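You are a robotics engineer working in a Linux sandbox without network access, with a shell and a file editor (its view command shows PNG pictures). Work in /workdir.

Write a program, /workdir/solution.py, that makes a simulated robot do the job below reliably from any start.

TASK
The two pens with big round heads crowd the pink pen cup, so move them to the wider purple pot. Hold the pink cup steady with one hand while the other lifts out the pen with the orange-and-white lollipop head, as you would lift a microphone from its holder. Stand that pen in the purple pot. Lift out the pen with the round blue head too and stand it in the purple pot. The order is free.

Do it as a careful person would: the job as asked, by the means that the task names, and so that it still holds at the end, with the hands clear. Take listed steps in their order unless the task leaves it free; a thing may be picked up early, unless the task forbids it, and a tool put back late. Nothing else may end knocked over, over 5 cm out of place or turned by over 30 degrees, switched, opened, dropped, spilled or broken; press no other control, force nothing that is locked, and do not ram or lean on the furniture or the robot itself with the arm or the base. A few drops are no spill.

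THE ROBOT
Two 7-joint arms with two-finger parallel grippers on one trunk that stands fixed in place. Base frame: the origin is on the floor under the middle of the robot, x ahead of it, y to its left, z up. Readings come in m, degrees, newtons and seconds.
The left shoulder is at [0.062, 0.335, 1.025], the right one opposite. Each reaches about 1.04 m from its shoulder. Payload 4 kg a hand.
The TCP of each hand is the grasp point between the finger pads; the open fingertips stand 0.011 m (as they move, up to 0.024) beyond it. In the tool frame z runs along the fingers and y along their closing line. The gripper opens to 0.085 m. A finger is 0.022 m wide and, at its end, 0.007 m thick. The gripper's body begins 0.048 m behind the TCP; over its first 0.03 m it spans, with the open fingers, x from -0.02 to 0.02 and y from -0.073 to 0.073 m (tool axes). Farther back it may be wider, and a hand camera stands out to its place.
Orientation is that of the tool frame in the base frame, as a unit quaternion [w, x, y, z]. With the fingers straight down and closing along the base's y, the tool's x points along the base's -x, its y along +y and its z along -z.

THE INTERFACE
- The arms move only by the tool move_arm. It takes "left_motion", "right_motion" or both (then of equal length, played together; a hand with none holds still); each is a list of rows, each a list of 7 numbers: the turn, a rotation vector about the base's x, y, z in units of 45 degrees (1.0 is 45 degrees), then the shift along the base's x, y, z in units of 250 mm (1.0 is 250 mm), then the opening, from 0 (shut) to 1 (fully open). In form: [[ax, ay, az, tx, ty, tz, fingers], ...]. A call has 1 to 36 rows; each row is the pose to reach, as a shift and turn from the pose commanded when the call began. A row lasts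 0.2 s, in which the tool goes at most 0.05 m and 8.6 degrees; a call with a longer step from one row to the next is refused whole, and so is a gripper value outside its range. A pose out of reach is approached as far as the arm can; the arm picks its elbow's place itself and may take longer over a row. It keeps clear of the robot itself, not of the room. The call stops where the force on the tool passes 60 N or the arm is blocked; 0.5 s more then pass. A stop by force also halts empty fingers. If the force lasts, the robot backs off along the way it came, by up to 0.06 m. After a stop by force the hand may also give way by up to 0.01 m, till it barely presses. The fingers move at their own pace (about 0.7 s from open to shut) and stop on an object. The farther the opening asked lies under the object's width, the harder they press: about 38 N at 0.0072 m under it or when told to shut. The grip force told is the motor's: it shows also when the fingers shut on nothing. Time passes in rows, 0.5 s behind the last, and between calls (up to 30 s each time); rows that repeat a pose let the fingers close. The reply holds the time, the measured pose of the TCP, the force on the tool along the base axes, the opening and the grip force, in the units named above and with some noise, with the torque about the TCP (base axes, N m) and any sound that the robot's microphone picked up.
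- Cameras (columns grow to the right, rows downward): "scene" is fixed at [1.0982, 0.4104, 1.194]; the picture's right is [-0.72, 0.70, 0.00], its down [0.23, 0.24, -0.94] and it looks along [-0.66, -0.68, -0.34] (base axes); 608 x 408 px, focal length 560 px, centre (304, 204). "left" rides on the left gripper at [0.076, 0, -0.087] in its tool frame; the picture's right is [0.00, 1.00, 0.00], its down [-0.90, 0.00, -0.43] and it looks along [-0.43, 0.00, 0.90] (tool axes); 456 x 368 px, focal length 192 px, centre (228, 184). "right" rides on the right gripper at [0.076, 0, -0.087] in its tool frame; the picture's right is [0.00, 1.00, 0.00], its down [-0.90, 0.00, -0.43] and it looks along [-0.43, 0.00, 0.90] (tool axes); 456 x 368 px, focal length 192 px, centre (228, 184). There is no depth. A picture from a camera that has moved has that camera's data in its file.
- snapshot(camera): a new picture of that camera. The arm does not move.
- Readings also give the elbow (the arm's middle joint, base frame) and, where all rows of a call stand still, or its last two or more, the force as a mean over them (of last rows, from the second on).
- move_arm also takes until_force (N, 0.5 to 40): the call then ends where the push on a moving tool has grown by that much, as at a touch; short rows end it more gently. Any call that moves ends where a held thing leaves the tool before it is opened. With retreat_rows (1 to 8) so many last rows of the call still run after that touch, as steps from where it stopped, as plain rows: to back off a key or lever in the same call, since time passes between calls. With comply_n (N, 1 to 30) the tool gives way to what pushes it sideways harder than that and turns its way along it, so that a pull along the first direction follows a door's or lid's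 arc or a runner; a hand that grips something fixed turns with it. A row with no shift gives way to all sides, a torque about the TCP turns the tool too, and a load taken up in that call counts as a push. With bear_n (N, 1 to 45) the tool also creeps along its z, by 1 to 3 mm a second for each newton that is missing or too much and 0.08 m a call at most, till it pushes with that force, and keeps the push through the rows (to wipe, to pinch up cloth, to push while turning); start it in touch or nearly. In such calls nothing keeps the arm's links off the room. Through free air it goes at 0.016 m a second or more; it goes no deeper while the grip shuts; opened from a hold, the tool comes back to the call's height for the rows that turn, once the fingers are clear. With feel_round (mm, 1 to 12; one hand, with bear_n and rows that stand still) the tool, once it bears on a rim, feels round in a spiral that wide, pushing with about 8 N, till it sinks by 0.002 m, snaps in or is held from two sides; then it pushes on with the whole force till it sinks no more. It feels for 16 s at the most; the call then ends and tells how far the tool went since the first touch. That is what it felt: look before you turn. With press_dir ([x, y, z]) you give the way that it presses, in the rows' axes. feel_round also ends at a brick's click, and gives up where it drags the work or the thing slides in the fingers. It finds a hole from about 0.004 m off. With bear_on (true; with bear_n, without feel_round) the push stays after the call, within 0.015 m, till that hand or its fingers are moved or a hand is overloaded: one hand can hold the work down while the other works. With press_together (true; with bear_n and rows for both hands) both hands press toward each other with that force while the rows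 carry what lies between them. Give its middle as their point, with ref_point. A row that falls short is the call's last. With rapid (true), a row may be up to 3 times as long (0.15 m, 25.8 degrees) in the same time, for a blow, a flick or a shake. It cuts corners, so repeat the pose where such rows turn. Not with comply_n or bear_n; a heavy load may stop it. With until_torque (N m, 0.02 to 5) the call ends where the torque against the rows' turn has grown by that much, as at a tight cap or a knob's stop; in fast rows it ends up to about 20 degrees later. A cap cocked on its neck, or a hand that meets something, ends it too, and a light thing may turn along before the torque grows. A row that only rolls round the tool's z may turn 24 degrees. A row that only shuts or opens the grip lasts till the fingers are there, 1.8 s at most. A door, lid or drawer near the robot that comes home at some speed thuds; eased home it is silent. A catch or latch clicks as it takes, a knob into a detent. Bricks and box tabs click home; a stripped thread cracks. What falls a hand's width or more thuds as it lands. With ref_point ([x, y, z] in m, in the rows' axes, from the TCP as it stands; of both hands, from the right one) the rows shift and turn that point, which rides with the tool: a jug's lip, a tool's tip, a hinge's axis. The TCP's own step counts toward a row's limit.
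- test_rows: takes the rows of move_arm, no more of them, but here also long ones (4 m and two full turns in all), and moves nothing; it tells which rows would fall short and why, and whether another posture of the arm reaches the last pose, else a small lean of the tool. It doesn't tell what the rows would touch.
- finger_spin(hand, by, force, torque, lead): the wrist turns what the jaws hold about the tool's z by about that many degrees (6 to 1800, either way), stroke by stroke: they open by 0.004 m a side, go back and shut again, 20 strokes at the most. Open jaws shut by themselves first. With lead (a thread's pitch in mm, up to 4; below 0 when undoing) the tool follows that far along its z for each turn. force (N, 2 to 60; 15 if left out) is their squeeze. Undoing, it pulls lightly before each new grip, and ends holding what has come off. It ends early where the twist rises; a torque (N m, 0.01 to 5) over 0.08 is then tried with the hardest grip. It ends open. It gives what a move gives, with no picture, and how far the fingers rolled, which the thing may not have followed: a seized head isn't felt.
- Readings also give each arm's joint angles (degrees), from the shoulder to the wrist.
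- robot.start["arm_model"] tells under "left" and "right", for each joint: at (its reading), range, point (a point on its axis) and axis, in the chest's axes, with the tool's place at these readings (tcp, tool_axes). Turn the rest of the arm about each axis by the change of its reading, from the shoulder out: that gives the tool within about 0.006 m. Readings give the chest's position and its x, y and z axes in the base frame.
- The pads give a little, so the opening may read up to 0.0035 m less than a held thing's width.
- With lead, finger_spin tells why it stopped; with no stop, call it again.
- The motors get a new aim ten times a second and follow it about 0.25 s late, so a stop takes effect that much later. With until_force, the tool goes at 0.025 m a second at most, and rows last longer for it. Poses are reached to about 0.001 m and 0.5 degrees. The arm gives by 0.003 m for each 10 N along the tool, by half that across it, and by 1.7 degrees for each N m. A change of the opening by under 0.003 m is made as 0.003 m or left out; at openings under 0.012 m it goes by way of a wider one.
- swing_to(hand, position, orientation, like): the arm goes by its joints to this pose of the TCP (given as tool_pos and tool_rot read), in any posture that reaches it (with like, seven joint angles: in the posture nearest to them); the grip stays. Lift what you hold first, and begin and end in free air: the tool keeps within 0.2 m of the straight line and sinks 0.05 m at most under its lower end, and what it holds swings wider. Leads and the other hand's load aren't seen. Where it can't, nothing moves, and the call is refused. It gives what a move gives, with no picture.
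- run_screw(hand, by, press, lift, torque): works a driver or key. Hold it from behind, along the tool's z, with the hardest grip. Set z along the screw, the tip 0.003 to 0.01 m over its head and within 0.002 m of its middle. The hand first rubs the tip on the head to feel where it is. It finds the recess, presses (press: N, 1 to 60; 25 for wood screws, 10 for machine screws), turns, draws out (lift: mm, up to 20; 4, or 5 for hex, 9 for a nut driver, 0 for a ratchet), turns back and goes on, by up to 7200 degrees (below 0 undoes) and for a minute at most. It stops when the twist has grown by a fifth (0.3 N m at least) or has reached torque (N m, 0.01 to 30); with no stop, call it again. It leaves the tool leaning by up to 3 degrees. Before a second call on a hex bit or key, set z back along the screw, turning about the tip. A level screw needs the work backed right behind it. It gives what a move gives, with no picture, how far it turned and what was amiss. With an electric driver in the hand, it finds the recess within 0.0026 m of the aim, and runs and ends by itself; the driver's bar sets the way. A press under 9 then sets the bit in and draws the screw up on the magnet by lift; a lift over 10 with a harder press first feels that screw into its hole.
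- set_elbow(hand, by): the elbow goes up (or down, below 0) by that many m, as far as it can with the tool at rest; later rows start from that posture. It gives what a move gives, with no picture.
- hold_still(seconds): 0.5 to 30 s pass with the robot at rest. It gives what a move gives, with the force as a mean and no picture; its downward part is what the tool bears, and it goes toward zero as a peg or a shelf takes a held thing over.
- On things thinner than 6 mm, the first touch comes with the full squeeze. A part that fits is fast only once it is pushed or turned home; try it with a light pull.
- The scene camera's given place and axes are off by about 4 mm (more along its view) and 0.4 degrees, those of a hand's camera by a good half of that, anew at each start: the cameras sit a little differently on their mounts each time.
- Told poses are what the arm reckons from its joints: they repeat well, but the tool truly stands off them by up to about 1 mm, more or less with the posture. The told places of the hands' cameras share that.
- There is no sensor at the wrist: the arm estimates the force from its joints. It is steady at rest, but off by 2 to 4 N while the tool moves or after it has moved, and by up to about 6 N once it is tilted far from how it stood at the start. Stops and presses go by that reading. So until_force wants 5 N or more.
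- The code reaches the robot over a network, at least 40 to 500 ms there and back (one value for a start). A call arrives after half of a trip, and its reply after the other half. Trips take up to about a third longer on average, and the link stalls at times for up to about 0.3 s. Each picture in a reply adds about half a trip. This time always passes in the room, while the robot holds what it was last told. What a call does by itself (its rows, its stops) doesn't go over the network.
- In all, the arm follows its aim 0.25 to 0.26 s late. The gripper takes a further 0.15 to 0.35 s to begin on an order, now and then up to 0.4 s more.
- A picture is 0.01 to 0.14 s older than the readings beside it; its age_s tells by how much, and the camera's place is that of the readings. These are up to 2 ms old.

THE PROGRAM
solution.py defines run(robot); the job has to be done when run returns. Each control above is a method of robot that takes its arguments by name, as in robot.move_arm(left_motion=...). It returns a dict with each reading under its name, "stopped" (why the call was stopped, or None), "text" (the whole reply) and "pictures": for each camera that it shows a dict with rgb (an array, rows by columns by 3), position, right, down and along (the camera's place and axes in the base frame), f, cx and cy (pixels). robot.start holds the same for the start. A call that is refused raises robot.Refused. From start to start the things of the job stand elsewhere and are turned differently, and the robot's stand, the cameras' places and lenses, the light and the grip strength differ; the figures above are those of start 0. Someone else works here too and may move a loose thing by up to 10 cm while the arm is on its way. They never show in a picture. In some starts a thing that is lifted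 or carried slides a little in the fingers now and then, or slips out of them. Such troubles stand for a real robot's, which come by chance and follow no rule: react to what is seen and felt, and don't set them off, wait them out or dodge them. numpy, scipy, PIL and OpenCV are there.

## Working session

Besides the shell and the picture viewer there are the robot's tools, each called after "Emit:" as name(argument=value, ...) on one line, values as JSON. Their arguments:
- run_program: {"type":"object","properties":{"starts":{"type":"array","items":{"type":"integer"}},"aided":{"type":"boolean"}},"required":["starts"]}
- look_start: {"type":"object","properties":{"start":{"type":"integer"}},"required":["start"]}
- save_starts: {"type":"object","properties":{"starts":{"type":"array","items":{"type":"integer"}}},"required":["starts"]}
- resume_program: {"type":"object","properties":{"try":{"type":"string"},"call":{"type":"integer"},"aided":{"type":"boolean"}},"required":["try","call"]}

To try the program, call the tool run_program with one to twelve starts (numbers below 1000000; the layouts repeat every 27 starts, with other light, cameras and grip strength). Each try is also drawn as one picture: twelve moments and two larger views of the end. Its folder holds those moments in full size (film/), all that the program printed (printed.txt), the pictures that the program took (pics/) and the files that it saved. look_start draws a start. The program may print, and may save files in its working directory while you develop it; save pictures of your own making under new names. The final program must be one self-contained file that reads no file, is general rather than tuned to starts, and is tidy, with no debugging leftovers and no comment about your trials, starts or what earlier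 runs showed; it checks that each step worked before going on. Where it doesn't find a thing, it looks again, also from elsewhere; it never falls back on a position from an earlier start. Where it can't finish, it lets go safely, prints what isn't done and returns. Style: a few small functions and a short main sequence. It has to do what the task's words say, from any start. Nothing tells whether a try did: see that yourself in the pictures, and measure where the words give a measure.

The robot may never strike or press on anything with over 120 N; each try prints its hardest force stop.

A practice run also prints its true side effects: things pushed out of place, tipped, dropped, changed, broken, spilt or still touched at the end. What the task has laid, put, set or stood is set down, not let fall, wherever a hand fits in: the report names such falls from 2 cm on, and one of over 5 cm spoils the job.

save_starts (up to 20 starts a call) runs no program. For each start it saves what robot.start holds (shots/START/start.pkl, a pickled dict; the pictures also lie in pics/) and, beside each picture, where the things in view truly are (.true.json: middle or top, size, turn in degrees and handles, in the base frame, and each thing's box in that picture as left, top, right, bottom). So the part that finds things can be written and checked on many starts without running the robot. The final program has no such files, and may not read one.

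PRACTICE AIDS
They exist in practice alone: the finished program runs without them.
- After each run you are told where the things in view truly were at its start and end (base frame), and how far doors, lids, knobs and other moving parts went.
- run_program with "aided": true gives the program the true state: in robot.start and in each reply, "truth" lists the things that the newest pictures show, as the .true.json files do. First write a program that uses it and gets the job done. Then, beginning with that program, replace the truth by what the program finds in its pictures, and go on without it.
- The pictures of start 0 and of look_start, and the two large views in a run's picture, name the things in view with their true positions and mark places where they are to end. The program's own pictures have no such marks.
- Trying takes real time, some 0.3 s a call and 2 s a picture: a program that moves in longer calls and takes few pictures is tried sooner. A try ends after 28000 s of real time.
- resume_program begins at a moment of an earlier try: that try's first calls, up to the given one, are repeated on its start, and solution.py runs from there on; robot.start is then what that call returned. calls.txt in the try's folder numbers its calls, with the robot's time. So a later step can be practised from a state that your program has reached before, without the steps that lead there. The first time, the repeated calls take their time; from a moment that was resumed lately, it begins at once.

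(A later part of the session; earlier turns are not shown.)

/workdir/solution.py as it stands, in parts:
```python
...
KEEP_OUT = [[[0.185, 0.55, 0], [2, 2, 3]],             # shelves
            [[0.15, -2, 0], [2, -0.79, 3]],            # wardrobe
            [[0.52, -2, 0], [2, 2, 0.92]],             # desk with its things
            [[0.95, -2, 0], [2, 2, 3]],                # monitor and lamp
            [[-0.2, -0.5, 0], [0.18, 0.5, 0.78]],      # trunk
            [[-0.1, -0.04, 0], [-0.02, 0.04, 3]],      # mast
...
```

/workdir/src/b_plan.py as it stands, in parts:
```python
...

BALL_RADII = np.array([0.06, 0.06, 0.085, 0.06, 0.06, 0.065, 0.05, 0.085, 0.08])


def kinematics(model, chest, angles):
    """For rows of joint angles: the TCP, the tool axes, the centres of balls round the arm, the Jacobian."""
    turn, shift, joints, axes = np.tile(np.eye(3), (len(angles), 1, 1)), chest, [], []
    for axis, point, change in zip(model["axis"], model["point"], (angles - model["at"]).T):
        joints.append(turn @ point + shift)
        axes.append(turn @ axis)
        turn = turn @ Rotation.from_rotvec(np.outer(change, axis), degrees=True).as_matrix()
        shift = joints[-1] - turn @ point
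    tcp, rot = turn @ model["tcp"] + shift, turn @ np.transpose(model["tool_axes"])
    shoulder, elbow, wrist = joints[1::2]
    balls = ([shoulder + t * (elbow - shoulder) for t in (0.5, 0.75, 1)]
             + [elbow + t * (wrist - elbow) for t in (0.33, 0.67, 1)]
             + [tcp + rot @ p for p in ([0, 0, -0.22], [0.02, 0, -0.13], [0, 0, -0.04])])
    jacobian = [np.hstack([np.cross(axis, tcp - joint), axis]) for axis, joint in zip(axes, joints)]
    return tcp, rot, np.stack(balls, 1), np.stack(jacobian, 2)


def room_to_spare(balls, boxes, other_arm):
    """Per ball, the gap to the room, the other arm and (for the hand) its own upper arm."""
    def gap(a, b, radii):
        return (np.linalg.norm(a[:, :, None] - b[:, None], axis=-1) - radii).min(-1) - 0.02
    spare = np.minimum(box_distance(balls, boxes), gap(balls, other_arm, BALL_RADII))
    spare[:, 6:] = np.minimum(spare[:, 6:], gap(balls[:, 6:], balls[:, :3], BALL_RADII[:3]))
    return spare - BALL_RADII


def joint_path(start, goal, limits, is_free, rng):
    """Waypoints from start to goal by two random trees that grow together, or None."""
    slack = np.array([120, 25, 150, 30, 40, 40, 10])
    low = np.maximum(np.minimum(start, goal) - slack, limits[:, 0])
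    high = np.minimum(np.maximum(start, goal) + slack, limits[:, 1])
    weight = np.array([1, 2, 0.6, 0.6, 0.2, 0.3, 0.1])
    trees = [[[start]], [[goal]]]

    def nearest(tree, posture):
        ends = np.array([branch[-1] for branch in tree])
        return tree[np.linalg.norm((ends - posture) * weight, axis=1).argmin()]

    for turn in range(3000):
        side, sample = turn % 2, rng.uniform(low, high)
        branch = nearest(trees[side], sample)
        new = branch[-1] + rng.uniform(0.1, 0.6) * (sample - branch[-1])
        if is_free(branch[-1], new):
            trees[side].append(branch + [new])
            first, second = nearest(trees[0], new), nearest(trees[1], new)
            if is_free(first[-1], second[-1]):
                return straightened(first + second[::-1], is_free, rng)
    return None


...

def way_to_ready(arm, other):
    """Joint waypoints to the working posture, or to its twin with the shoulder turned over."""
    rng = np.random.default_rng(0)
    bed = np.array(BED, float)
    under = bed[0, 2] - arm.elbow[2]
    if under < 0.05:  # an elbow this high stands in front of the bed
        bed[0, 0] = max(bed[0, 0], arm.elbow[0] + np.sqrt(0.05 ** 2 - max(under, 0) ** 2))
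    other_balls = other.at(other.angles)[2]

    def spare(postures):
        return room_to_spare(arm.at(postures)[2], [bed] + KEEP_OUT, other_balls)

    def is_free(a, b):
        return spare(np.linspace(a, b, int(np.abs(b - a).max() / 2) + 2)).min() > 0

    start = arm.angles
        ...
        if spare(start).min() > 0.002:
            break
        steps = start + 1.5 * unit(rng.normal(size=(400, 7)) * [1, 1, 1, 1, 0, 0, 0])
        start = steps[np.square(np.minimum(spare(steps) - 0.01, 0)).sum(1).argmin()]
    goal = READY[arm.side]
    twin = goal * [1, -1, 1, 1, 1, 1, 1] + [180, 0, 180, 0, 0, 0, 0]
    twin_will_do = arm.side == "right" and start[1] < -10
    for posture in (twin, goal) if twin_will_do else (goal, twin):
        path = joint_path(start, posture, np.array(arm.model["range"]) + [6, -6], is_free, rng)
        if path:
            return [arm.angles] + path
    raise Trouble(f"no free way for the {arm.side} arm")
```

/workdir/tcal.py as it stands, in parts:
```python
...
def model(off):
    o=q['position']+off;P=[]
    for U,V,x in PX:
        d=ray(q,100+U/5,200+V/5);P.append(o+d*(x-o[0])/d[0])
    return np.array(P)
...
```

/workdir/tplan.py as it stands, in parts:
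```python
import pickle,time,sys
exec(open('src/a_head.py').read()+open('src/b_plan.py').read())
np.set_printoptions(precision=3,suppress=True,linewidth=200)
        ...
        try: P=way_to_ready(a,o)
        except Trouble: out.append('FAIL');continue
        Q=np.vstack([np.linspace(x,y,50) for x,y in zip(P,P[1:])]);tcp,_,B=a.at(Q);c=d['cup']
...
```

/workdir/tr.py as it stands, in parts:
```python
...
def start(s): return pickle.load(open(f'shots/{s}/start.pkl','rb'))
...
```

View /workdir/pics/t3.png

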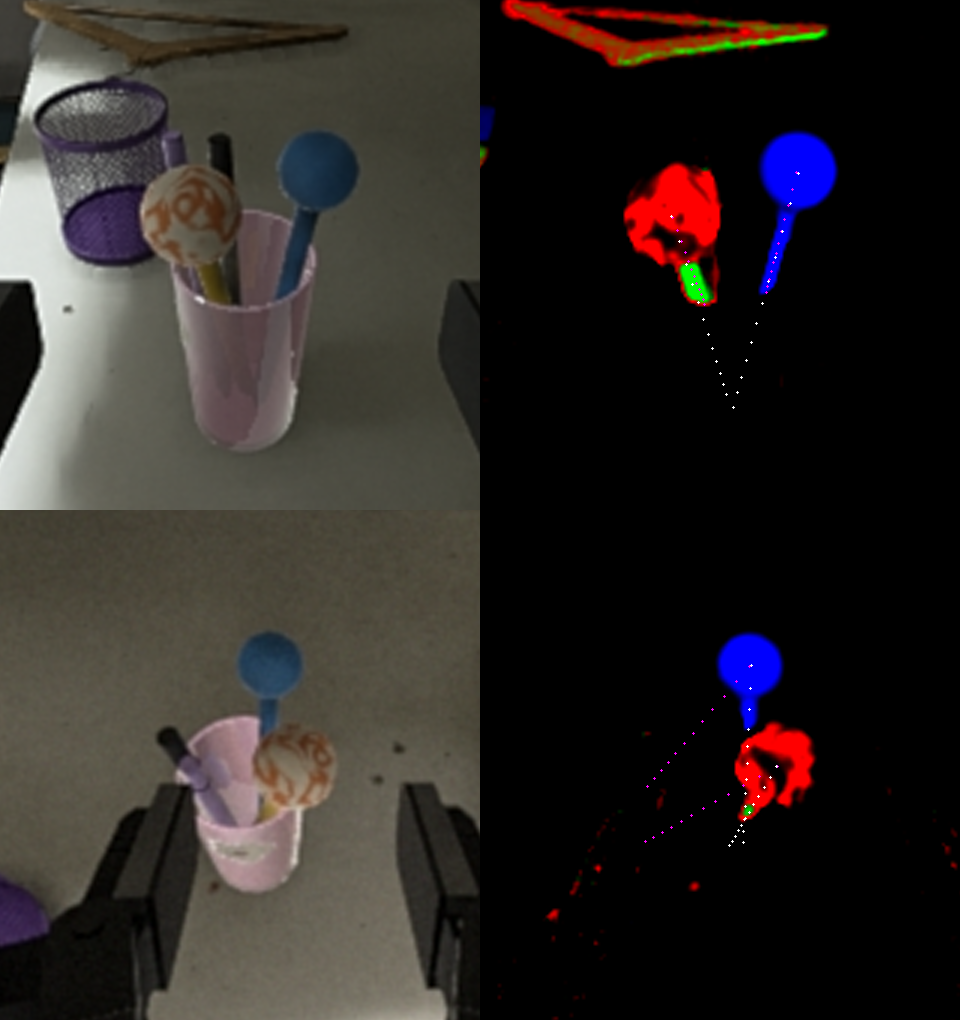

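```bash
cd /workdir && cat > src/a_head.py <<'E'
"""Move the two big-headed pens from the pink cup to the purple pot.

The right hand holds the cup while the left hand takes each pen by its head.
All places come from the hand cameras. Lengths are in m, angles in degrees.
"""
import itertools
from collections import namedtuple

import cv2
import numpy as np
from scipy.ndimage import map_coordinates
from scipy.spatial.transform import Rotation

Vessel = namedtuple("Vessel", "name colour foot_radius radius height")
Pen = namedtuple("Pen", "name colour shaft_colour radius length")  # length from the head's centre
CUP = Vessel("pink cup", "pink", 0.0245, 0.0305, 0.109)
POT = Vessel("purple pot", "purple", 0.04, 0.04, 0.098)
PENS = (Pen("lollipop pen", "orange", "yellow", 0.0165, 0.1535), Pen("blue pen", "blue", "blue", 0.014, 0.156))
THIN_PEN_COLOURS, SHAFT_RADIUS = ("lilac", "black"), 0.0048
# Hue, its tolerance, and the chroma that counts in full, in the plane (log R/G, log B/G).
COLOURS = {"pink": (42, 38, 0.17), "purple": (68, 25, 0.4), "lilac": (68, 22, 0.3),
           "blue": (142, 30, 0.6), "orange": (-28, 40, 0.2), "yellow": (-77, 25, 0.5)}
UP = np.array([0.0, 0.0, 1.0])
DESK, HOLD_HEIGHT, LOOK_HEIGHT, CARRY_HEIGHT = 0.73, 0.795, 0.97, 1.07

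OPEN = 0.085
HEAD_DEPTH = 0.011  # a gripped head's centre lies this far beyond the TCP
# Working postures: elbow low and outward, hand camera on top and facing the desk.
READY = {"left": np.array([-12.0, 54.0, -99.0, 108.0, 95.0, 86.0, -93.0]),
         "right": np.array([-55.0, 46.0, -76.0, 104.0, 33.0, 21.0, 19.0])}
EASY_AIM = {"left": (-20, 30, 0), "right": (80, 12, 0)}
ARM_RADII = np.array([0.06, 0.06, 0.085, 0.06, 0.06, 0.065, 0.05, 0.085, 0.08])
# Edges of the open gripper's right half as its camera sees them (tool frame, mm).
GRIPPER_EDGES = [[(11, 48.4, 6.4), (11, 41.5, 6.4)], [(11, 41.5, 6.4), (-8, 42.7, 9.1)],
                 [(-11, 42.8, 6.6), (-11, 43.8, -26.2)], [(13.5, 34.1, -43.4), (13.5, 23, -56.7)],
                 [(14.5, 14.6, -53.3), (14.5, 14.5, -51)], [(14.5, 14.5, -51), (14.5, 7.5, -51)],
                 [(14.5, 7.5, -51), (14.5, 0.4, -52.9)]]
# Boxes (two corners) that the arms keep out of, wherever the robot stands at the desk.
BED = [[0.185, -2, 1.435], [2, 2, 3]]
ROOM = [[[0.185, 0.55, 0], [2, 2, 3]],             # shelves
        [[0.15, -2, 0], [2, -0.79, 3]],            # wardrobe
        [[0.52, -2, 0], [2, 2, 0.755]],            # desk
        [[-0.2, -0.5, 0], [0.18, 0.5, 0.78]],      # trunk
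        [[-0.1, -0.04, 0], [-0.02, 0.04, 3]],      # mast
        [[-0.1, -0.08, 1.48], [0.07, 0.08, 3]],    # head
        [[0, 0.27, 0], [0.12, 0.4, 1.09]],         # shoulders
        [[0, -0.4, 0], [0.12, -0.27, 1.09]]]
ON_THE_DESK = [[[0.52, -2, 0], [2, 2, 0.92]], [[0.95, -2, 0], [2, 2, 3]]]
# Balls (centre and radius) so large that they serve as planes.
DESK_TOP, MONITOR = np.array([[0.8, 0, DESK - 1000, 1000]]), np.array([[1001.08, 0, 1, 1000]])


class Trouble(Exception):
    """A step did not work."""


def check(condition, complaint):
    if not condition:
        raise Trouble(complaint)


# ---------------------------------------------------------------- geometry

def length(v):
    return np.linalg.norm(v, axis=-1)


def unit(v):
    return v / length(v)[..., None]


def at_height(points, height):
    return points * [1, 1, 0] + height * UP


def aim(angles):
    """Tool axes for (yaw, dip, roll); at zero the fingers point ahead and the camera is on top."""
    return Rotation.from_euler("ZYX", angles, degrees=True).as_matrix() @ [[0, 0, 1], [0, -1, 0], [1, 0, 0]]


def aims(yaws, dips, rolls=(0,)):
    return aim(list(itertools.product(yaws, dips, rolls)))


def turn_between(first, second):
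    return Rotation.from_matrix(second @ np.swapaxes(first, -1, -2)).as_rotvec()


def box_distance(points, boxes):
    """Signed distance from each point to the nearest of the boxes."""
    boxes = np.asarray(boxes, float)
    past = np.abs(points[..., None, :] - boxes.mean(1)) - np.abs(boxes[:, 1] - boxes[:, 0]) / 2
    return (length(np.maximum(past, 0)) + np.minimum(past.max(-1), 0)).min(-1)


def circle(radius, count):
    angle = np.arange(count) * 2 * np.pi / count
    return radius * np.stack([np.cos(angle), np.sin(angle), 0 * angle], 1)


def balls(centres, radius):
    centres = np.reshape(centres, (-1, 3))
    return np.column_stack([centres, np.full(len(centres), radius)])


def pen_balls(head, foot, radius):
    return np.vstack([balls(head, radius), balls(np.linspace(head, foot, 24), SHAFT_RADIUS)])


def vessel_balls(vessel, foot):
    return balls([foot + circle(vessel.radius, 24) + share * vessel.height * UP for share in (0.4, 0.7, 1)], 0.002)


def hand_boxes(gap):
    """Boxes in the tool frame round a hand with this opening."""
    side = gap / 2
    tip = np.sqrt(0.057 ** 2 - (side - 0.006) ** 2) - 0.033
    jaw = np.array([[(-0.011, side, tip - 0.04), (0.011, side + 0.009, tip)],
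                    [(-0.02, side + 0.002, -0.05), (0.02, side + 0.032, tip - 0.036)],
                    [(-0.02, 0, -0.1), (0.02, max(0.066, side + 0.031), -0.045)]])
    body = [[(-0.04, -0.04, -0.22), (0.04, 0.04, -0.095)], [(-0.045, -0.045, -0.34), (0.045, 0.045, -0.22)],
            [(-0.056, -0.02, -0.118), (0.097, 0.02, -0.08)], [(0.03, -0.046, -0.16), (0.08, 0.046, -0.135)]]
    return np.concatenate([jaw, jaw * [1, -1, 1], body])


def crowding(stops, rot, boxes, things):
    """A cost that rises steeply as the hand, at any of its stops, comes near things made of balls."""
    gaps = [(box_distance((thing[:, :3] - stops[:, None]) @ rot, boxes) - thing[:, 3]).min() for thing in things]
    return np.exp(-np.array(gaps) / 0.005).sum()


E
python3 - <<'E'
s=open('src/b_plan.py').read()
s=s.replace('''BALL_RADII = np.array([0.06, 0.06, 0.085, 0.06, 0.06, 0.065, 0.05, 0.085, 0.08])


''','').replace('BALL_RADII','ARM_RADII').replace('[bed] + KEEP_OUT','[bed] + ROOM + ON_THE_DESK')
s=s.replace('''    balls = ([shoulder + t * (elbow - shoulder) for t in (0.5, 0.75, 1)]
             + [elbow + t * (wrist - elbow) for t in (0.33, 0.67, 1)]
             + [tcp''','''    centres = ([shoulder + t * (elbow - shoulder) for t in (0.5, 0.75, 1)]
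               + [elbow + t * (wrist - elbow) for t in (0.33, 0.67, 1)]
               + [tcp''').replace('np.stack(balls, 1)','np.stack(centres, 1)')
a=s.index('def room_to_spare');b=s.index('def joint_path')
s=s[:a]+'''def room_to_spare(centres, boxes, other_arm):
    """Per ball of an arm, the gap to the room, the other arm and (for the hand) its own upper arm."""
    def gap(a, b, radii):
        return (length(a[:, :, None] - b[:, None]) - radii).min(-1) - 0.02
    spare = np.minimum(box_distance(centres, boxes), gap(centres, other_arm, ARM_RADII))
    spare[:, 6:] = np.minimum(spare[:, 6:], gap(centres[:, 6:], centres[:, :3], ARM_RADII[:3]))
    return spare - ARM_RADII


def can_follow(arm, rots, stops):
    """Which of many straight ways through stops stay in the joints' ranges and clear of the room."""
    angles, fine = np.tile(arm.angles, (len(rots), 1)), np.ones(len(rots), bool)
    other_arm = arm.other.at(arm.other.angles)[2]
    least = np.minimum(room_to_spare(arm.at(arm.angles)[2], [BED] + ROOM, other_arm) - 0.005, 0)
    for stop in stops:
        for remaining in (*range(10, 0, -1), 1, 1, 1):
            tcp, rot, centres, jacobian = arm.at(angles)
            miss = np.hstack([stop - tcp, turn_between(rot, rots)])
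            for _ in range(2):  # the second pass leaves out the joints at their limits
                back = jacobian.swapaxes(1, 2)
                change = back @ np.linalg.solve(jacobian @ back + 1e-4 * np.eye(6), miss[..., None])
                wanted = angles + np.degrees(change[..., 0]) / remaining
                allowed = np.clip(wanted, *arm.limits.T)
                jacobian = jacobian * (allowed == wanted)[:, None]
            angles = allowed
            fine &= (room_to_spare(centres, [BED] + ROOM, other_arm) > least)[:, :6].all(1)
        fine &= (length(miss) < 0.003) & (angles[:, 3] > 15)
    return fine


'''+s[b:]
s=s.replace('np.linalg.norm((ends - posture) * weight, axis=1)','length((ends - posture) * weight)')
s=s.replace('def way_to_ready(arm, other)','def way_to_ready(arm)').replace('other_balls = other.at(other.angles)[2]','other_arm = arm.other.at(arm.other.angles)[2]').replace('other_balls','other_arm')
s=s.replace('np.array(arm.model["range"]) + [6, -6]','arm.limits + [4, -4]')
open('src/b_plan.py','w').write(s)
E
cat > src/d_vision.py <<'E'
# ---------------------------------------------------------------- seeing

class View:
    """A hand camera's picture, as maps of how well each pixel fits each colour."""

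    def __init__(self, picture):
        self.position = np.array(picture["position"])
        self.axes = np.array([picture["right"], picture["down"], picture["along"]])
        self.focal, self.centre = picture["f"], np.array([picture["cx"], picture["cy"]]) - 0.5
        log = np.log(cv2.GaussianBlur(picture["rgb"].astype(np.float32), (0, 0), 0.7) + 6)
        light, tint = log.mean(2), log[..., ::2] - log[..., 1:2]
        tint -= np.median(tint[light > np.median(light)], 0)
        hue, chroma = np.degrees(np.arctan2(tint[..., 1], tint[..., 0])), length(tint)
        self.maps = {"light": light, "black": np.clip(np.percentile(light, 70) - light - 0.2, 0, 0.7)}
        for name, (middle, tolerance, full) in COLOURS.items():
            self.maps[name] = (np.clip(2 - 2 * np.abs(hue - middle) / tolerance, 0, 1)
                               * np.clip(1.3 * chroma / full - 0.3, 0, 1))

    def sample(self, name, points):
        """A map's values where points in space appear."""
        local = (points - self.position) @ self.axes.T
        pixel = self.centre + self.focal * local[..., :2] / np.maximum(local[..., 2:], 1e-3)
        return map_coordinates(self.maps[name], [pixel[..., 1], pixel[..., 0]], order=1)


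def search(score, centre, spans, step, finest=0.0005):
    """Best point and its score on ever finer grids; score takes points and the grid's step."""
    spans = np.array(spans, float)
    while True:
        ticks = [np.arange(-n, n + 1) * step for n in np.ceil(spans / step)]
        points = centre + np.stack(np.meshgrid(*ticks), -1).reshape(-1, 3)
        scores = score(points, step)
        centre = points[scores.argmax()]
        if step <= finest:
            return centre, scores.max()
        spans, step = np.minimum(spans, 1.5 * step), step / 2


def mount_error(view, pos, rot):
    """How far a hand camera sits off its told place, going by where it sees its open fingers."""
    edges = np.array(GRIPPER_EDGES) / 1000
    edges = np.concatenate([edges, edges * [1, -1, 1]]) @ rot.T + pos
    points = np.linspace(edges[:, 0], edges[:, 1], 10)[1:-1]
    rays = points - view.position
    across = unit(np.cross(rays, edges[:, 1] - edges[:, 0])) * length(rays)[..., None]

    def score(errors, step):
        seen, aside = points - (errors @ rot.T)[:, None, None], across * max(0.005, 9 * step)
        jump = view.sample("light", seen + aside) - view.sample("light", seen - aside)
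        return np.tanh(2 * np.abs(jump)).mean((1, 2))
    return search(score, np.zeros(3), [0.007, 0.007, 0.01], 0.0012)[0]


def vessel_outline(vessel, feet, eye, grow):
    """Points on the outline, seen from eye, of a vessel standing at each of feet."""
    offset = eye - feet
    facing = np.arctan2(offset[:, 1:2], offset[:, :1])
    half = np.arccos(vessel.radius / np.maximum(vessel.radius, np.hypot(offset[:, :1], offset[:, 1:2])))
    arc, side = np.linspace(-1, 1, 14), np.linspace(0, 1, 12)[1:-1]
    angle = facing + np.hstack([half * arc, np.pi + (np.pi - half) * arc, half + 0 * side, -half + 0 * side])
    level = np.concatenate([0 * arc, 0 * arc + 1, side, side])
    radius = vessel.foot_radius + level * (vessel.radius - vessel.foot_radius) + grow
    height = level * (vessel.height + grow) - grow / 2
    return feet[:, None] + np.stack([radius * np.cos(angle), radius * np.sin(angle), height + 0 * angle], -1)


def fit_vessel(views, vessel, near, span):
    """Middle of a vessel's foot within span of near, and how well its outline fits."""
    def score(feet, step):
        grow = max(step, 0.002)
        return np.mean([view.sample(vessel.colour, vessel_outline(vessel, feet, view.position, -grow))
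                        - view.sample(vessel.colour, vessel_outline(vessel, feet, view.position, grow))
                        for view in views], (0, 2))
    return search(score, at_height(near, DESK), [span, span, 0], 0.008)


def fit_ball(views, colour, radius, near, spans):
    """Centre of a ball within spans of near, and how well its outline fits in all views."""
    cos, sin, _ = circle(1, 24).T[..., None]

    def outline_fit(view, centres, grow):
        ray = unit(centres - view.position)[:, None]
        across = unit(np.cross(ray, view.axes[1]))
        ring = cos * across + sin * np.cross(ray, across)
        core, inside, outside = (view.sample(colour, centres[:, None] + r * ring).mean(1)
                                 for r in (radius / 2, radius - grow, radius + grow))
        return 0.25 * core + 0.75 * inside - outside

    def score(centres, step):
        scores = np.full(len(centres), -1.0)
        probes = centres[:, None] + circle(radius / 2, 3)
        likely = np.argsort(-np.prod([view.sample(colour, probes).mean(1) + 0.05 for view in views], 0))[:3000]
        fits = [outline_fit(view, centres[likely], max(0.7 * step, 0.0013)) for view in views]
        scores[likely] = (np.mean(fits, 0) + np.min(fits, 0)) / 2
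        return scores
    return search(score, near, spans, radius / 3)


def fit_shaft(views, pen, head, likely_feet):
    """A pen's foot, and the length of shaft seen; where little shows, the likely feet decide."""
    along, piece = np.linspace(pen.radius + 0.003, pen.length - 0.003, 24, retstep=True)

    def score(turns, step):
        ways, seen = Rotation.from_rotvec(turns).apply(-UP), []
        line = head + along[:, None] * ways[:, None]
        for view in views:
            flank = np.cross(head - view.position, ways)[:, None]
            on, off = (sum(view.sample(pen.shaft_colour, line + side * width * unit(flank)) for side in (-1, 1)) / 2
                       for width in (0.0018, 0.0075))
            size = length(flank) * length(head - view.position) / length(line - view.position) ** 2
            seen.append(piece * ((on - off) * size).sum(1))
        surprise = length(head + pen.length * ways[:, None] - likely_feet).min(1)
        return np.mean(seen, 0) - np.minimum(4 * surprise ** 2, 0.015)
    turn, seen = search(score, np.zeros(3), [2.2, 2.2, 0], 0.035, 0.01)
    return head + pen.length * Rotation.from_rotvec(turn).apply(-UP), seen


E
cat > src/c_arm.py <<'E'
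# ---------------------------------------------------------------- arms

class Arm:
    """One arm, with its latest readings."""

    def __init__(self, robot, side):
        self.robot, self.side, self.other = robot, side, None
        self.model = robot.start["arm_model"][side]
        self.limits = np.array(self.model["range"]) + [2, -2]
        self.chest = np.array(robot.start["chest position"])
        self.asked, self.mount_errors = OPEN, []
        self.read(robot.start)

    def read(self, reply):
        self.pos = np.array(reply[f"{self.side}_tool_pos"])
        self.rot = Rotation.from_quat(np.roll(reply[f"{self.side}_tool_rot"], -1)).as_matrix()
        self.angles = np.array(reply[f"{self.side}_joint angles"])
        self.elbow = np.array(reply[f"{self.side}_elbow"])
        self.gap = reply[f"{self.side}_opening"]
        self.squeeze = reply[f"{self.side}_finger_force"]
        return reply["stopped"]

    def at(self, postures):
        return kinematics(self.model, self.chest, np.atleast_2d(postures))

    def hand_balls(self):
        shares = np.array(list(itertools.product((0, 0.5, 1), repeat=3)))
        points = np.array([low + shares * (high - low) for low, high in hand_boxes(self.gap)])
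        return balls(self.pos + points @ self.rot.T, 0.004)

    def holds(self, width):
        return abs(self.gap - width) < 0.005 and self.squeeze > 5

    def picture(self):
        view = View(self.robot.snapshot(camera=self.side)["pictures"][self.side])
        if self.gap > OPEN - 0.001:
            self.mount_errors.append(mount_error(view, self.pos, self.rot))
        view.position += self.rot @ np.median(self.mount_errors or [np.zeros(3)], 0)
        return view

    def go(self, pos=None, rot=None, gap=None, step=0.035, **options):
        """Go straight toward a pose and opening; gives the reason if the move was stopped."""
        shift = np.zeros(3) if pos is None else pos - self.pos
        turn = np.zeros(3) if rot is None else np.degrees(turn_between(self.rot, rot))
        self.asked = self.asked if gap is None else gap
        count = min(36, int(max(length(shift) / step, length(turn) / 7)) + 1)
        rows = [[*(turn * i / count / 45), *(shift * i / count / 0.25), self.asked / OPEN]
                for i in range(1, count + 1)]
        return self.read(self.robot.move_arm(**{f"{self.side}_motion": rows}, **options))

    def move(self, pos, rot=None, gap=None, step=0.035):
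        stopped = self.go(pos, rot, gap, step)
        check(not stopped and length(self.pos - pos) < 0.008, stopped or f"the {self.side} arm fell short")

    def touch(self, pos, slack):
        """Go slowly to pos, or till something is touched within slack of it."""
        self.go(pos, step=0.004, until_force=7)
        check(length(self.pos - pos) < slack, f"the {self.side} hand met something too early")

    def withdraw(self, back):
        """Open a little, draw back along the fingers and rise over the things on the desk."""
        self.go(gap=min(OPEN, self.gap + 0.016))
        self.go(self.pos + back, step=0.015)
        self.go(at_height(self.pos, max(self.pos[2], LOOK_HEIGHT)))

    def unfold(self):
        """Swing to the working posture in short pieces."""
        path = way_to_ready(self)
        for a, b in zip(path, path[1:]):
            for posture in np.linspace(a, b, int(np.ceil(np.abs(b - a).max() / 50)) + 1)[1:]:
                tcp, rot = self.at(posture)[:2]
                quat = np.roll(Rotation.from_matrix(rot[0]).as_quat(), 1)
                stopped = self.read(self.robot.swing_to(hand=self.side, position=tcp[0].tolist(),
                                                        orientation=quat.tolist(), like=posture.tolist()))
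                check(not stopped, stopped)

    def choose(self, rots, stops, gap, things, costs=0):
        """Of many tool turns, each with its stops, the handiest one that is in reach and clear of the things."""
        stops = np.array(np.broadcast_arrays(*stops))
        costs = costs + 0.1 * length(turn_between(aim(EASY_AIM[self.side]), rots)) ** 2
        costs[~can_follow(self, rots, stops)] = np.inf
        boxes, things = hand_boxes(gap), things + [self.other.hand_balls()]
        best, lowest = None, 6
        for i in np.argsort(costs):
            if costs[i] < lowest:
                cost = costs[i] + crowding(stops[:, i], rots[i], boxes, things)
                if cost < lowest:
                    best, lowest = i, cost
        check(best is not None, f"no free way for the {self.side} hand")
        return rots[best], stops[:, best]

    def face(self, point, distance):
        """Hover at a distance from a point, with the camera on it."""
        rots = aims(range(-90, 91, 10), (0, 12, 20, 30))
        places = at_height(point - distance * unit(at_height(rots[..., 2], 0)), LOOK_HEIGHT)
        wide_berth = self.other.hand_balls() + [0, 0, 0, 0.015]
        rot, (place,) = self.choose(rots, [places], OPEN, [wide_berth])
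        self.move(place, rot, OPEN)


E
cat > src/e_task.py <<'E'
# ---------------------------------------------------------------- the job

class Job:
    """Both arms and what they last saw: the vessels' feet, the pens' heads and feet, the thin pens' tops."""

    def __init__(self, robot):
        self.left, self.right = Arm(robot, "left"), Arm(robot, "right")
        self.left.other, self.right.other = self.right, self.left
        self.vessels, self.pens, self.thin_pens = {}, {}, []

    def things(self, *but):
        """What stands on the desk, as balls."""
        cup = self.vessels[CUP]
        return ([vessel_balls(vessel, foot) for vessel, foot in self.vessels.items() if vessel not in but]
                + [pen_balls(*ends, pen.radius) for pen, ends in self.pens.items() if pen not in but]
                + [pen_balls(cup + top, cup, SHAFT_RADIUS) for top in self.thin_pens] + [DESK_TOP, MONITOR])

    def stands_in(self, pen, vessel):
        if pen not in self.pens:
            return False
        head, foot = self.pens[pen] - self.vessels[vessel]
        return head[2] > vessel.height + 0.02 and length((head + foot)[:2] / 2) < vessel.radius - 0.004

    def see_vessel(self, views, vessel, near, span):
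        foot, fit = fit_vessel(views, vessel, near, span)
        if fit > 0.2:
            self.vessels[vessel] = foot
        return fit > 0.2

    def see_pens(self, views, near):
        for pen in PENS:
            if pen in self.pens and np.abs(self.pens[pen][0] - near)[:2].max() < 0.08:
                del self.pens[pen]
            head, fit = fit_ball(views, pen.colour, pen.radius, at_height(near, DESK + 0.09), [0.15, 0.15, 0.08])
            if fit > 0.25:
                foot, seen = fit_shaft(views, pen, head, list(self.vessels.values()))
                if seen > 0:
                    self.pens[pen] = np.array([head, foot])

    def see_thin_pens(self, views):
        cup = self.vessels[CUP]
        fits = [fit_ball(views, colour, SHAFT_RADIUS, cup + 0.15 * UP, [0.05, 0.05, 0.01])
                for colour in THIN_PEN_COLOURS]
        self.thin_pens = [top - cup for top, fit in fits if fit > 0.15]

    def make_room(self, point):
        """Take the right hand aside, so that the left one can get to the point."""
        self.right.face(min(point, self.left.pos, key=lambda p: p[1]), 0.26)

    def look(self, point):
        """Look at a point with both hands, and note the vessels and pens round it."""
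        self.make_room(point)
        self.left.face(point, 0.1)
        self.right.face(point, 0.15)
        views = [self.left.picture(), self.right.picture()]
        seen = [vessel for vessel in (CUP, POT) if self.see_vessel(views, vessel, point, 0.2)]
        if len(self.vessels) == 2:
            self.see_pens(views, point)
        if CUP in seen and length((self.vessels[CUP] - point)[:2]) < 0.06:
            self.see_thin_pens(views)
        return seen

    def look_at_vessel(self, vessel):
        """Look at a vessel from close by, following it if it was moved."""
        for shift in np.vstack([np.zeros((2, 3)), circle(0.04, 4)]):
            point = self.vessels[vessel] + shift
            if vessel in self.look(point) and length(self.vessels[vessel] - point) < 0.05:
                return
        raise Trouble(f"the {vessel.name} is not to be seen")

    def look_round(self, found):
        """Look over the desk, place by place, till found() holds."""
        for x, y in ((0.78, 0), (0.65, 0.1), (0.9, 0.1), (0.9, -0.15), (0.65, -0.15), (0.78, 0.28), (0.78, -0.3)):
            if not found():
                self.look(np.array([x, y, DESK]))
        return found()

    def get_ready(self):
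        self.right.unfold()
        self.left.unfold()
        views = [self.left.picture(), self.right.picture()]
        for vessel in (CUP, POT):
            self.see_vessel(views, vessel, np.array([0.8, 0, DESK]), 0.35)
        check(self.look_round(lambda: len(self.vessels) == 2), "the cup or the pot is not to be seen")

    def find(self, pen):
        """Get a close look at a pen, in the cup or wherever it is."""
        self.pens.pop(pen, None)
        self.look_at_vessel(CUP)
        if not self.stands_in(pen, CUP):
            check(self.look_round(lambda: pen in self.pens), f"the {pen.name} is not to be seen")
            self.look(self.pens[pen][0])
            check(pen in self.pens, f"the {pen.name} is not where it seemed")

    def hold_cup(self):
        cup, rots = self.vessels[CUP], aims(range(20, 111, 5), (12, 18))
        grips = at_height(cup, HOLD_HEIGHT) - 0.006 * rots[..., 2]
        rot, (before, grip) = self.right.choose(rots, [grips - 0.065 * rots[..., 2], grips], OPEN, self.things(CUP))
        self.right.move(before, rot)
        seen = self.see_vessel([self.right.picture(), self.left.picture()], CUP, cup, 0.12)
        check(seen and length(self.vessels[CUP] - cup) < 0.008, "the cup has moved")
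        self.right.move(grip + self.vessels[CUP] - cup, step=0.015)
        self.right.go(gap=CUP_WIDTH + 0.003)
        self.right.go(gap=CUP_WIDTH - 0.002)
        check(self.right.holds(CUP_WIDTH), "the cup is not between the fingers")

    def pick(self, pen):
        """Grip a pen's head, with the hand across the shaft, and lift it straight up."""
        (head, foot), gap = self.pens[pen], 2 * pen.radius + 0.012
        lean = Rotation.align_vectors([head - foot], [UP])[0].as_matrix()
        rots = lean @ aims(range(-180, 180, 10), (0, 12, 22, 32, 42), (-15, 0, 15))
        rots = rots[rots[:, 2, 2] < 0]
        grips, backs = head - HEAD_DEPTH * rots[..., 2], -0.045 * rots[..., 2]
        stops = [at_height(grips + backs, LOOK_HEIGHT), grips + backs, grips + backs / 3, grips,
                 at_height(grips, CARRY_HEIGHT)]
        rot, (over, before, _, grip, lifted) = self.left.choose(rots, stops, gap, self.things(pen))
        self.left.move(over, rot, gap)
        self.left.move(before, step=0.025)
        seen, fit = fit_ball([self.left.picture()], pen.colour, pen.radius, head, [0.02, 0.02, 0])
        check(fit > 0.25 and length(seen - head) < 0.009, f"the {pen.name} has moved")
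        self.left.touch(grip + seen - head, 0.005)
        self.left.go(gap=2 * pen.radius - 0.008)
        check(self.left.holds(2 * pen.radius), f"the {pen.name} is not between the fingers")
        del self.pens[pen]
        self.shaft = (foot - head) @ rot
        self.left.move(lifted, step=0.02)
        check(self.left.holds(2 * pen.radius), f"the {pen.name} slipped")

    def plan_standing(self, pen):
        """Tool turn and stops that stand the held pen in the pot, clear of its rim and of the other pen."""
        pot, things = self.vessels[POT], self.things()
        rots = aims(range(-90, 41, 10), range(-5, 66, 7), range(-30, 31, 10))
        rots = rots[rots[:, 2] @ unit(self.shaft) < -np.cos(np.radians(22))]
        spots = np.vstack([np.zeros(3), circle(0.016, 6)])
        rots, feet = np.repeat(rots, len(spots), 0), pot + 0.004 * UP + np.tile(spots, (len(rots), 1))
        heads = feet - rots @ self.shaft
        near = np.vstack(self.things(CUP)[:-2])
        apart = np.linspace(feet, heads, 12)[:, :, None] - near[:, :3]
        gaps = np.hypot(length(apart[..., :2]), np.maximum(apart[..., 2], 0)) - near[:, 3] - SHAFT_RADIUS
        rests = pot + 0.055 * unit(at_height(heads - feet, 0)) + 0.135 * UP
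        others = np.vstack(self.things(POT))
        rest_gaps = length(rests[:, None] - others[:, :3]) - others[:, 3] - pen.radius
        costs = 2 * np.exp(-gaps.min((0, 2)) / 0.007) + 0.05 * np.exp(-rest_gaps.min(1) / 0.015)
        keep = np.argsort(costs)[:800]
        rots, grips = rots[keep], heads[keep] - HEAD_DEPTH * rots[keep, :, 2]
        stops = [at_height(grips, CARRY_HEIGHT), grips + 0.06 * UP, grips, grips - 0.07 * rots[..., 2] + 0.03 * UP]
        return self.left.choose(rots, stops, 2 * pen.radius + 0.016, things, costs[keep])

    def stand(self, pen):
        """Carry the held pen over the pot, look at both again, lower it till it stands and let go."""
        for _ in range(4):
            pot = self.vessels[POT]
            self.make_room(pot)
            rot, stops = self.plan_standing(pen)
            self.left.move(stops[0], rot, step=0.025)
            self.right.face(pot, 0.18)
            views = [self.right.picture(), self.left.picture()]
            if self.see_vessel(views, POT, pot, 0.15) and length(self.vessels[POT] - pot) < 0.01:
                break
            for other in self.pens:
                ...
        else:
            raise Trouble("the pot does not stay in place")
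        head = self.left.pos + HEAD_DEPTH * rot[:, 2]
        self.shaft = (fit_shaft(views, pen, head, [head + rot @ self.shaft])[0] - head) @ rot
        rot, (over, _, grip, away) = self.plan_standing(pen)
        self.left.move(over, rot, step=0.025)
        check(self.left.holds(2 * pen.radius), f"the {pen.name} slipped")
        self.left.move(grip + 0.025 * UP, step=0.015)
        self.left.touch(grip - 0.008 * UP, 0.03)
        self.left.withdraw(away - grip)

    def move_pen(self, pen):
        self.find(pen)
        if self.stands_in(pen, POT):
            return
        if self.stands_in(pen, CUP):
            self.hold_cup()
            self.pick(pen)
            self.right.withdraw(-0.07 * self.right.rot[:, 2])
        else:
            self.make_room(self.pens[pen][0])
            self.pick(pen)
        self.stand(pen)

    def let_go(self):
        for arm in (self.left, self.right):
            if arm.pos[2] < LOOK_HEIGHT - 0.01:
                arm.withdraw(-0.07 * arm.rot[:, 2])


CUP_WIDTH = 0.057


def run(robot):
    job, waiting = Job(robot), PENS
    job.get_ready()
    for _ in range(7):
        try:
            job.move_pen(waiting[0])
            job.look_at_vessel(POT)
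        except (Trouble, robot.Refused) as trouble:
            print("Trouble:", trouble)
            job.let_go()
        waiting = [pen for pen in PENS if not job.stands_in(pen, POT)]
        if not waiting:
            break
    for pen in waiting:
        print(f"Not done: the {pen.name} does not stand in the purple pot.")
E
cat > src/x_debug.py <<'E'


# ---- development wrapper
import pickle, time
np.set_printoptions(precision=3, suppress=True, linewidth=220)
SH, TR, LOG = [], {}, []
def _wrap(name):
    f = globals()[name]
    def g(views, *a):
        t = time.process_time(); r = f(views, *a)
        LOG.append(f"  {name} {getattr(a[0], 'name', a[0])} v{[v.n for v in views]} {r[0]} {r[1]:.3f} ({time.process_time()-t:.1f}s)")
        return r
    globals()[name] = g
for _n in ('fit_vessel', 'fit_ball', 'fit_shaft'): _wrap(_n)
def _eul(R): return np.round(Rotation.from_matrix(R @ np.array([[0, 0, 1], [0, -1, 0], [1, 0, 0]])).as_euler('ZYX', degrees=True)).astype(int)
_choose = Arm.choose
def choose(self, rots, stops, gap, things, costs=0):
    t = time.process_time(); r = _choose(self, rots, stops, gap, things, costs)
    if len(stops) > 1:
        g = [int(1000 * (box_distance((th[:, :3] - r[1][:, None]) @ r[0], hand_boxes(gap)) - th[:, 3]).min()) for th in things + [self.other.hand_balls()]]
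        LOG.append(f"  choose {self.side} n{len(rots)} {_eul(r[0])} gaps {g} ({time.process_time()-t:.1f}s)")
    return r
Arm.choose = choose
_picture = Arm.picture
def picture(self):
    v = _picture(self); v.n = len(SH) - 1
    SH[-1].update(pos=self.pos, rot=self.rot, gap=self.gap, position=v.position)
    return v
Arm.picture = picture
class Spy:
    def __init__(s, r): s.r = r; s.start = r.start; s.Refused = r.Refused; s.note(r.start)
    def note(s, rep):
        for t in rep.get('truth') or []:
            if 'pen' in t['name']:
                o = TR.get(t['name'])
                if o and t['name'] in ('pen pot', 'pink pen cup', 'lilac pen', 'white pen') and length(np.subtract(o['centre'], t['centre'])) > .004:
                    print('!!MOVED', len(LOG), t['name'], o['centre'], '->', t['centre'])
                TR[t['name']] = t
    def __getattr__(s, n):
        def call(**k):
            rep = getattr(s.r, n)(**k); s.note(rep)
            if n == 'snapshot':
                SH.append(dict(side=k['camera'], pic=rep['pictures'][k['camera']], truth=dict(TR)))
                LOG.append(f"snap {len(SH)-1} {k['camera']}")
            elif 'left_tool_pos' in rep:
                h = k.get('hand') or ('left' if 'left_motion' in k else 'right')
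                R = Rotation.from_quat(np.roll(rep[h + '_tool_rot'], -1)).as_matrix()
                LOG.append(f"{rep['time']:.1f} {n[:5]} {h[0]} {np.array(rep[h+'_tool_pos'])} {_eul(R)} g{1000*rep[h+'_opening']:.1f} f{rep[h+'_finger_force']:.0f} F{np.round(rep[h+'_force']).astype(int)} el{np.round(rep[h+'_elbow'],2)} q{np.round(rep[h+'_joint angles']).astype(int)} {rep['stopped'] or ''} {rep.get('sound') or ''}")
                s.time = rep['time']
            return rep
        return call
_run = run
def run(robot):
    spy = Spy(robot)
    try: _run(spy)
    finally:
        open('log.txt', 'w').write('\n'.join(LOG)); pickle.dump(SH, open('shots.pkl', 'wb'))
E
cat > mk.sh <<'E'
cd /workdir; cat src/a_head.py src/b_plan.py src/d_vision.py src/c_arm.py src/e_task.py > clean.py
if [ "$1" = clean ]; then cp clean.py solution.py; else cat clean.py src/x_debug.py $1 > solution.py; fi
python3 -c "import solution"; wc -l clean.py
E
sh mk.sh; python3 -c "import scipy;print(scipy.__version__)"
```

```text
676 clean.py
1.16.1
```

Emit:
run_program(starts=[1,22], aided=true)

```text
start 1: the program ran to its end; ended at 247 s after 132 calls; force stops 0; side effects: none; picture: runs/010_start1/film.png
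truly, at the start (base frame, m): pink pen cup middle [0.8, -0.08, 0.784], turned -90.0 degrees; lollipop pen middle [0.79, -0.093, 0.817], turned -93.0 degrees; pen pot middle [0.914, -0.032, 0.779], turned -39.0 degrees; blue topper pen middle [0.815, -0.091, 0.818], turned -91.0 degrees; bookmark ribbon middle [0.643, -0.413, 0.716]; lilac pen middle [0.784, -0.072, 0.813], turned -90.0 degrees; white pen middle [0.797, -0.063, 0.807], turned -90.0 degrees
truly, at the end (base frame, m): pink pen cup middle [0.8, -0.079, 0.784], turned -91.0 degrees; lollipop pen middle [0.9, -0.031, 0.804], turned -28.0 degrees; pen pot middle [0.914, -0.032, 0.779], turned -39.0 degrees; blue topper pen middle [0.814, -0.09, 0.818], turned -93.0 degrees; lilac pen middle [0.784, -0.07, 0.813], turned -91.0 degrees; white pen middle [0.797, -0.061, 0.807], turned -93.0 degrees; notebook cover middle [0.833, -0.352, 0.748], turned to -0.0 degrees (shut 0.0, open 182.0); black notebook middle [0.833, -0.353, 0.738], turned -103.0 degrees; bookmark ribbon middle [0.643, -0.413, 0.716]
truly, parts that move: notebook cover turns from 0 (shut) to 182 (open) degrees: -0 at the start, -0 to -0 on the way, -0 at the end; top pink drawer slides from 0 (shut) to 360 (open) mm: 0 at the start, 0 to 0 on the way, 0 at the end; monitor power button slides from 0 (shut) to 2 (open) mm: -0 at the start, -0 to -0 on the way, -0 at the end; lamp shade turns from 0 (shut) to -33 (open) degrees: -0 at the start, -0 to -0 on the way, -0 at the end
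Trouble: the cup is not between the fingers
Trouble: the cup is not between the fingers
Trouble: the cup is not between the fingers
Trouble: the cup is not between the fingers
Trouble: the cup is not between the fingers
Trouble: the cup is not between the fingers
Not done: the blue pen does not stand in the purple pot.

start 22: the program ran to its end; ended at 154 s after 85 calls; force stops 0; side effects: none; picture: runs/010_start22/film.png
truly, at the start (base frame, m): pink pen cup middle [0.8, -0.13, 0.784], turned -90.0 degrees; lollipop pen middle [0.79, -0.143, 0.817], turned -93.0 degrees; pen pot middle [1.0, 0.079, 0.779], turned -98.0 degrees; blue topper pen middle [0.815, -0.141, 0.818], turned -91.0 degrees; bookmark ribbon middle [0.643, -0.463, 0.716]
truly, at the end (base frame, m): pink pen cup middle [0.798, -0.129, 0.784], turned -89.0 degrees; lollipop pen middle [0.991, 0.089, 0.804], turned -84.0 degrees; pen pot middle [1.0, 0.079, 0.779], turned -98.0 degrees; blue topper pen middle [0.979, 0.071, 0.81], turned -14.0 degrees; white pen middle [0.796, -0.111, 0.807], turned -89.0 degrees; lilac pen middle [0.781, -0.121, 0.813], turned -91.0 degrees; monitor middle [1.226, -0.067, 0.886], turned -89.0 degrees; wooden hanger middle [0.773, 0.321, 0.736], turned 157.0 degrees; notebook cover middle [0.833, -0.402, 0.748], turned to -0.0 degrees (shut 0.0, open 182.0); black notebook middle [0.833, -0.403, 0.738], turned -103.0 degrees; monitor cord middle [1.182, -0.215, 0.655]
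truly, parts that move: notebook cover turns from 0 (shut) to 182 (open) degrees: -0 at the start, -0 to -0 on the way, -0 at the end; top pink drawer slides from 0 (shut) to 360 (open) mm: 0 at the start, 0 to 0 on the way, 0 at the end; monitor power button slides from 0 (shut) to 2 (open) mm: -0 at the start, -0 to -0 on the way, -0 at the end
```

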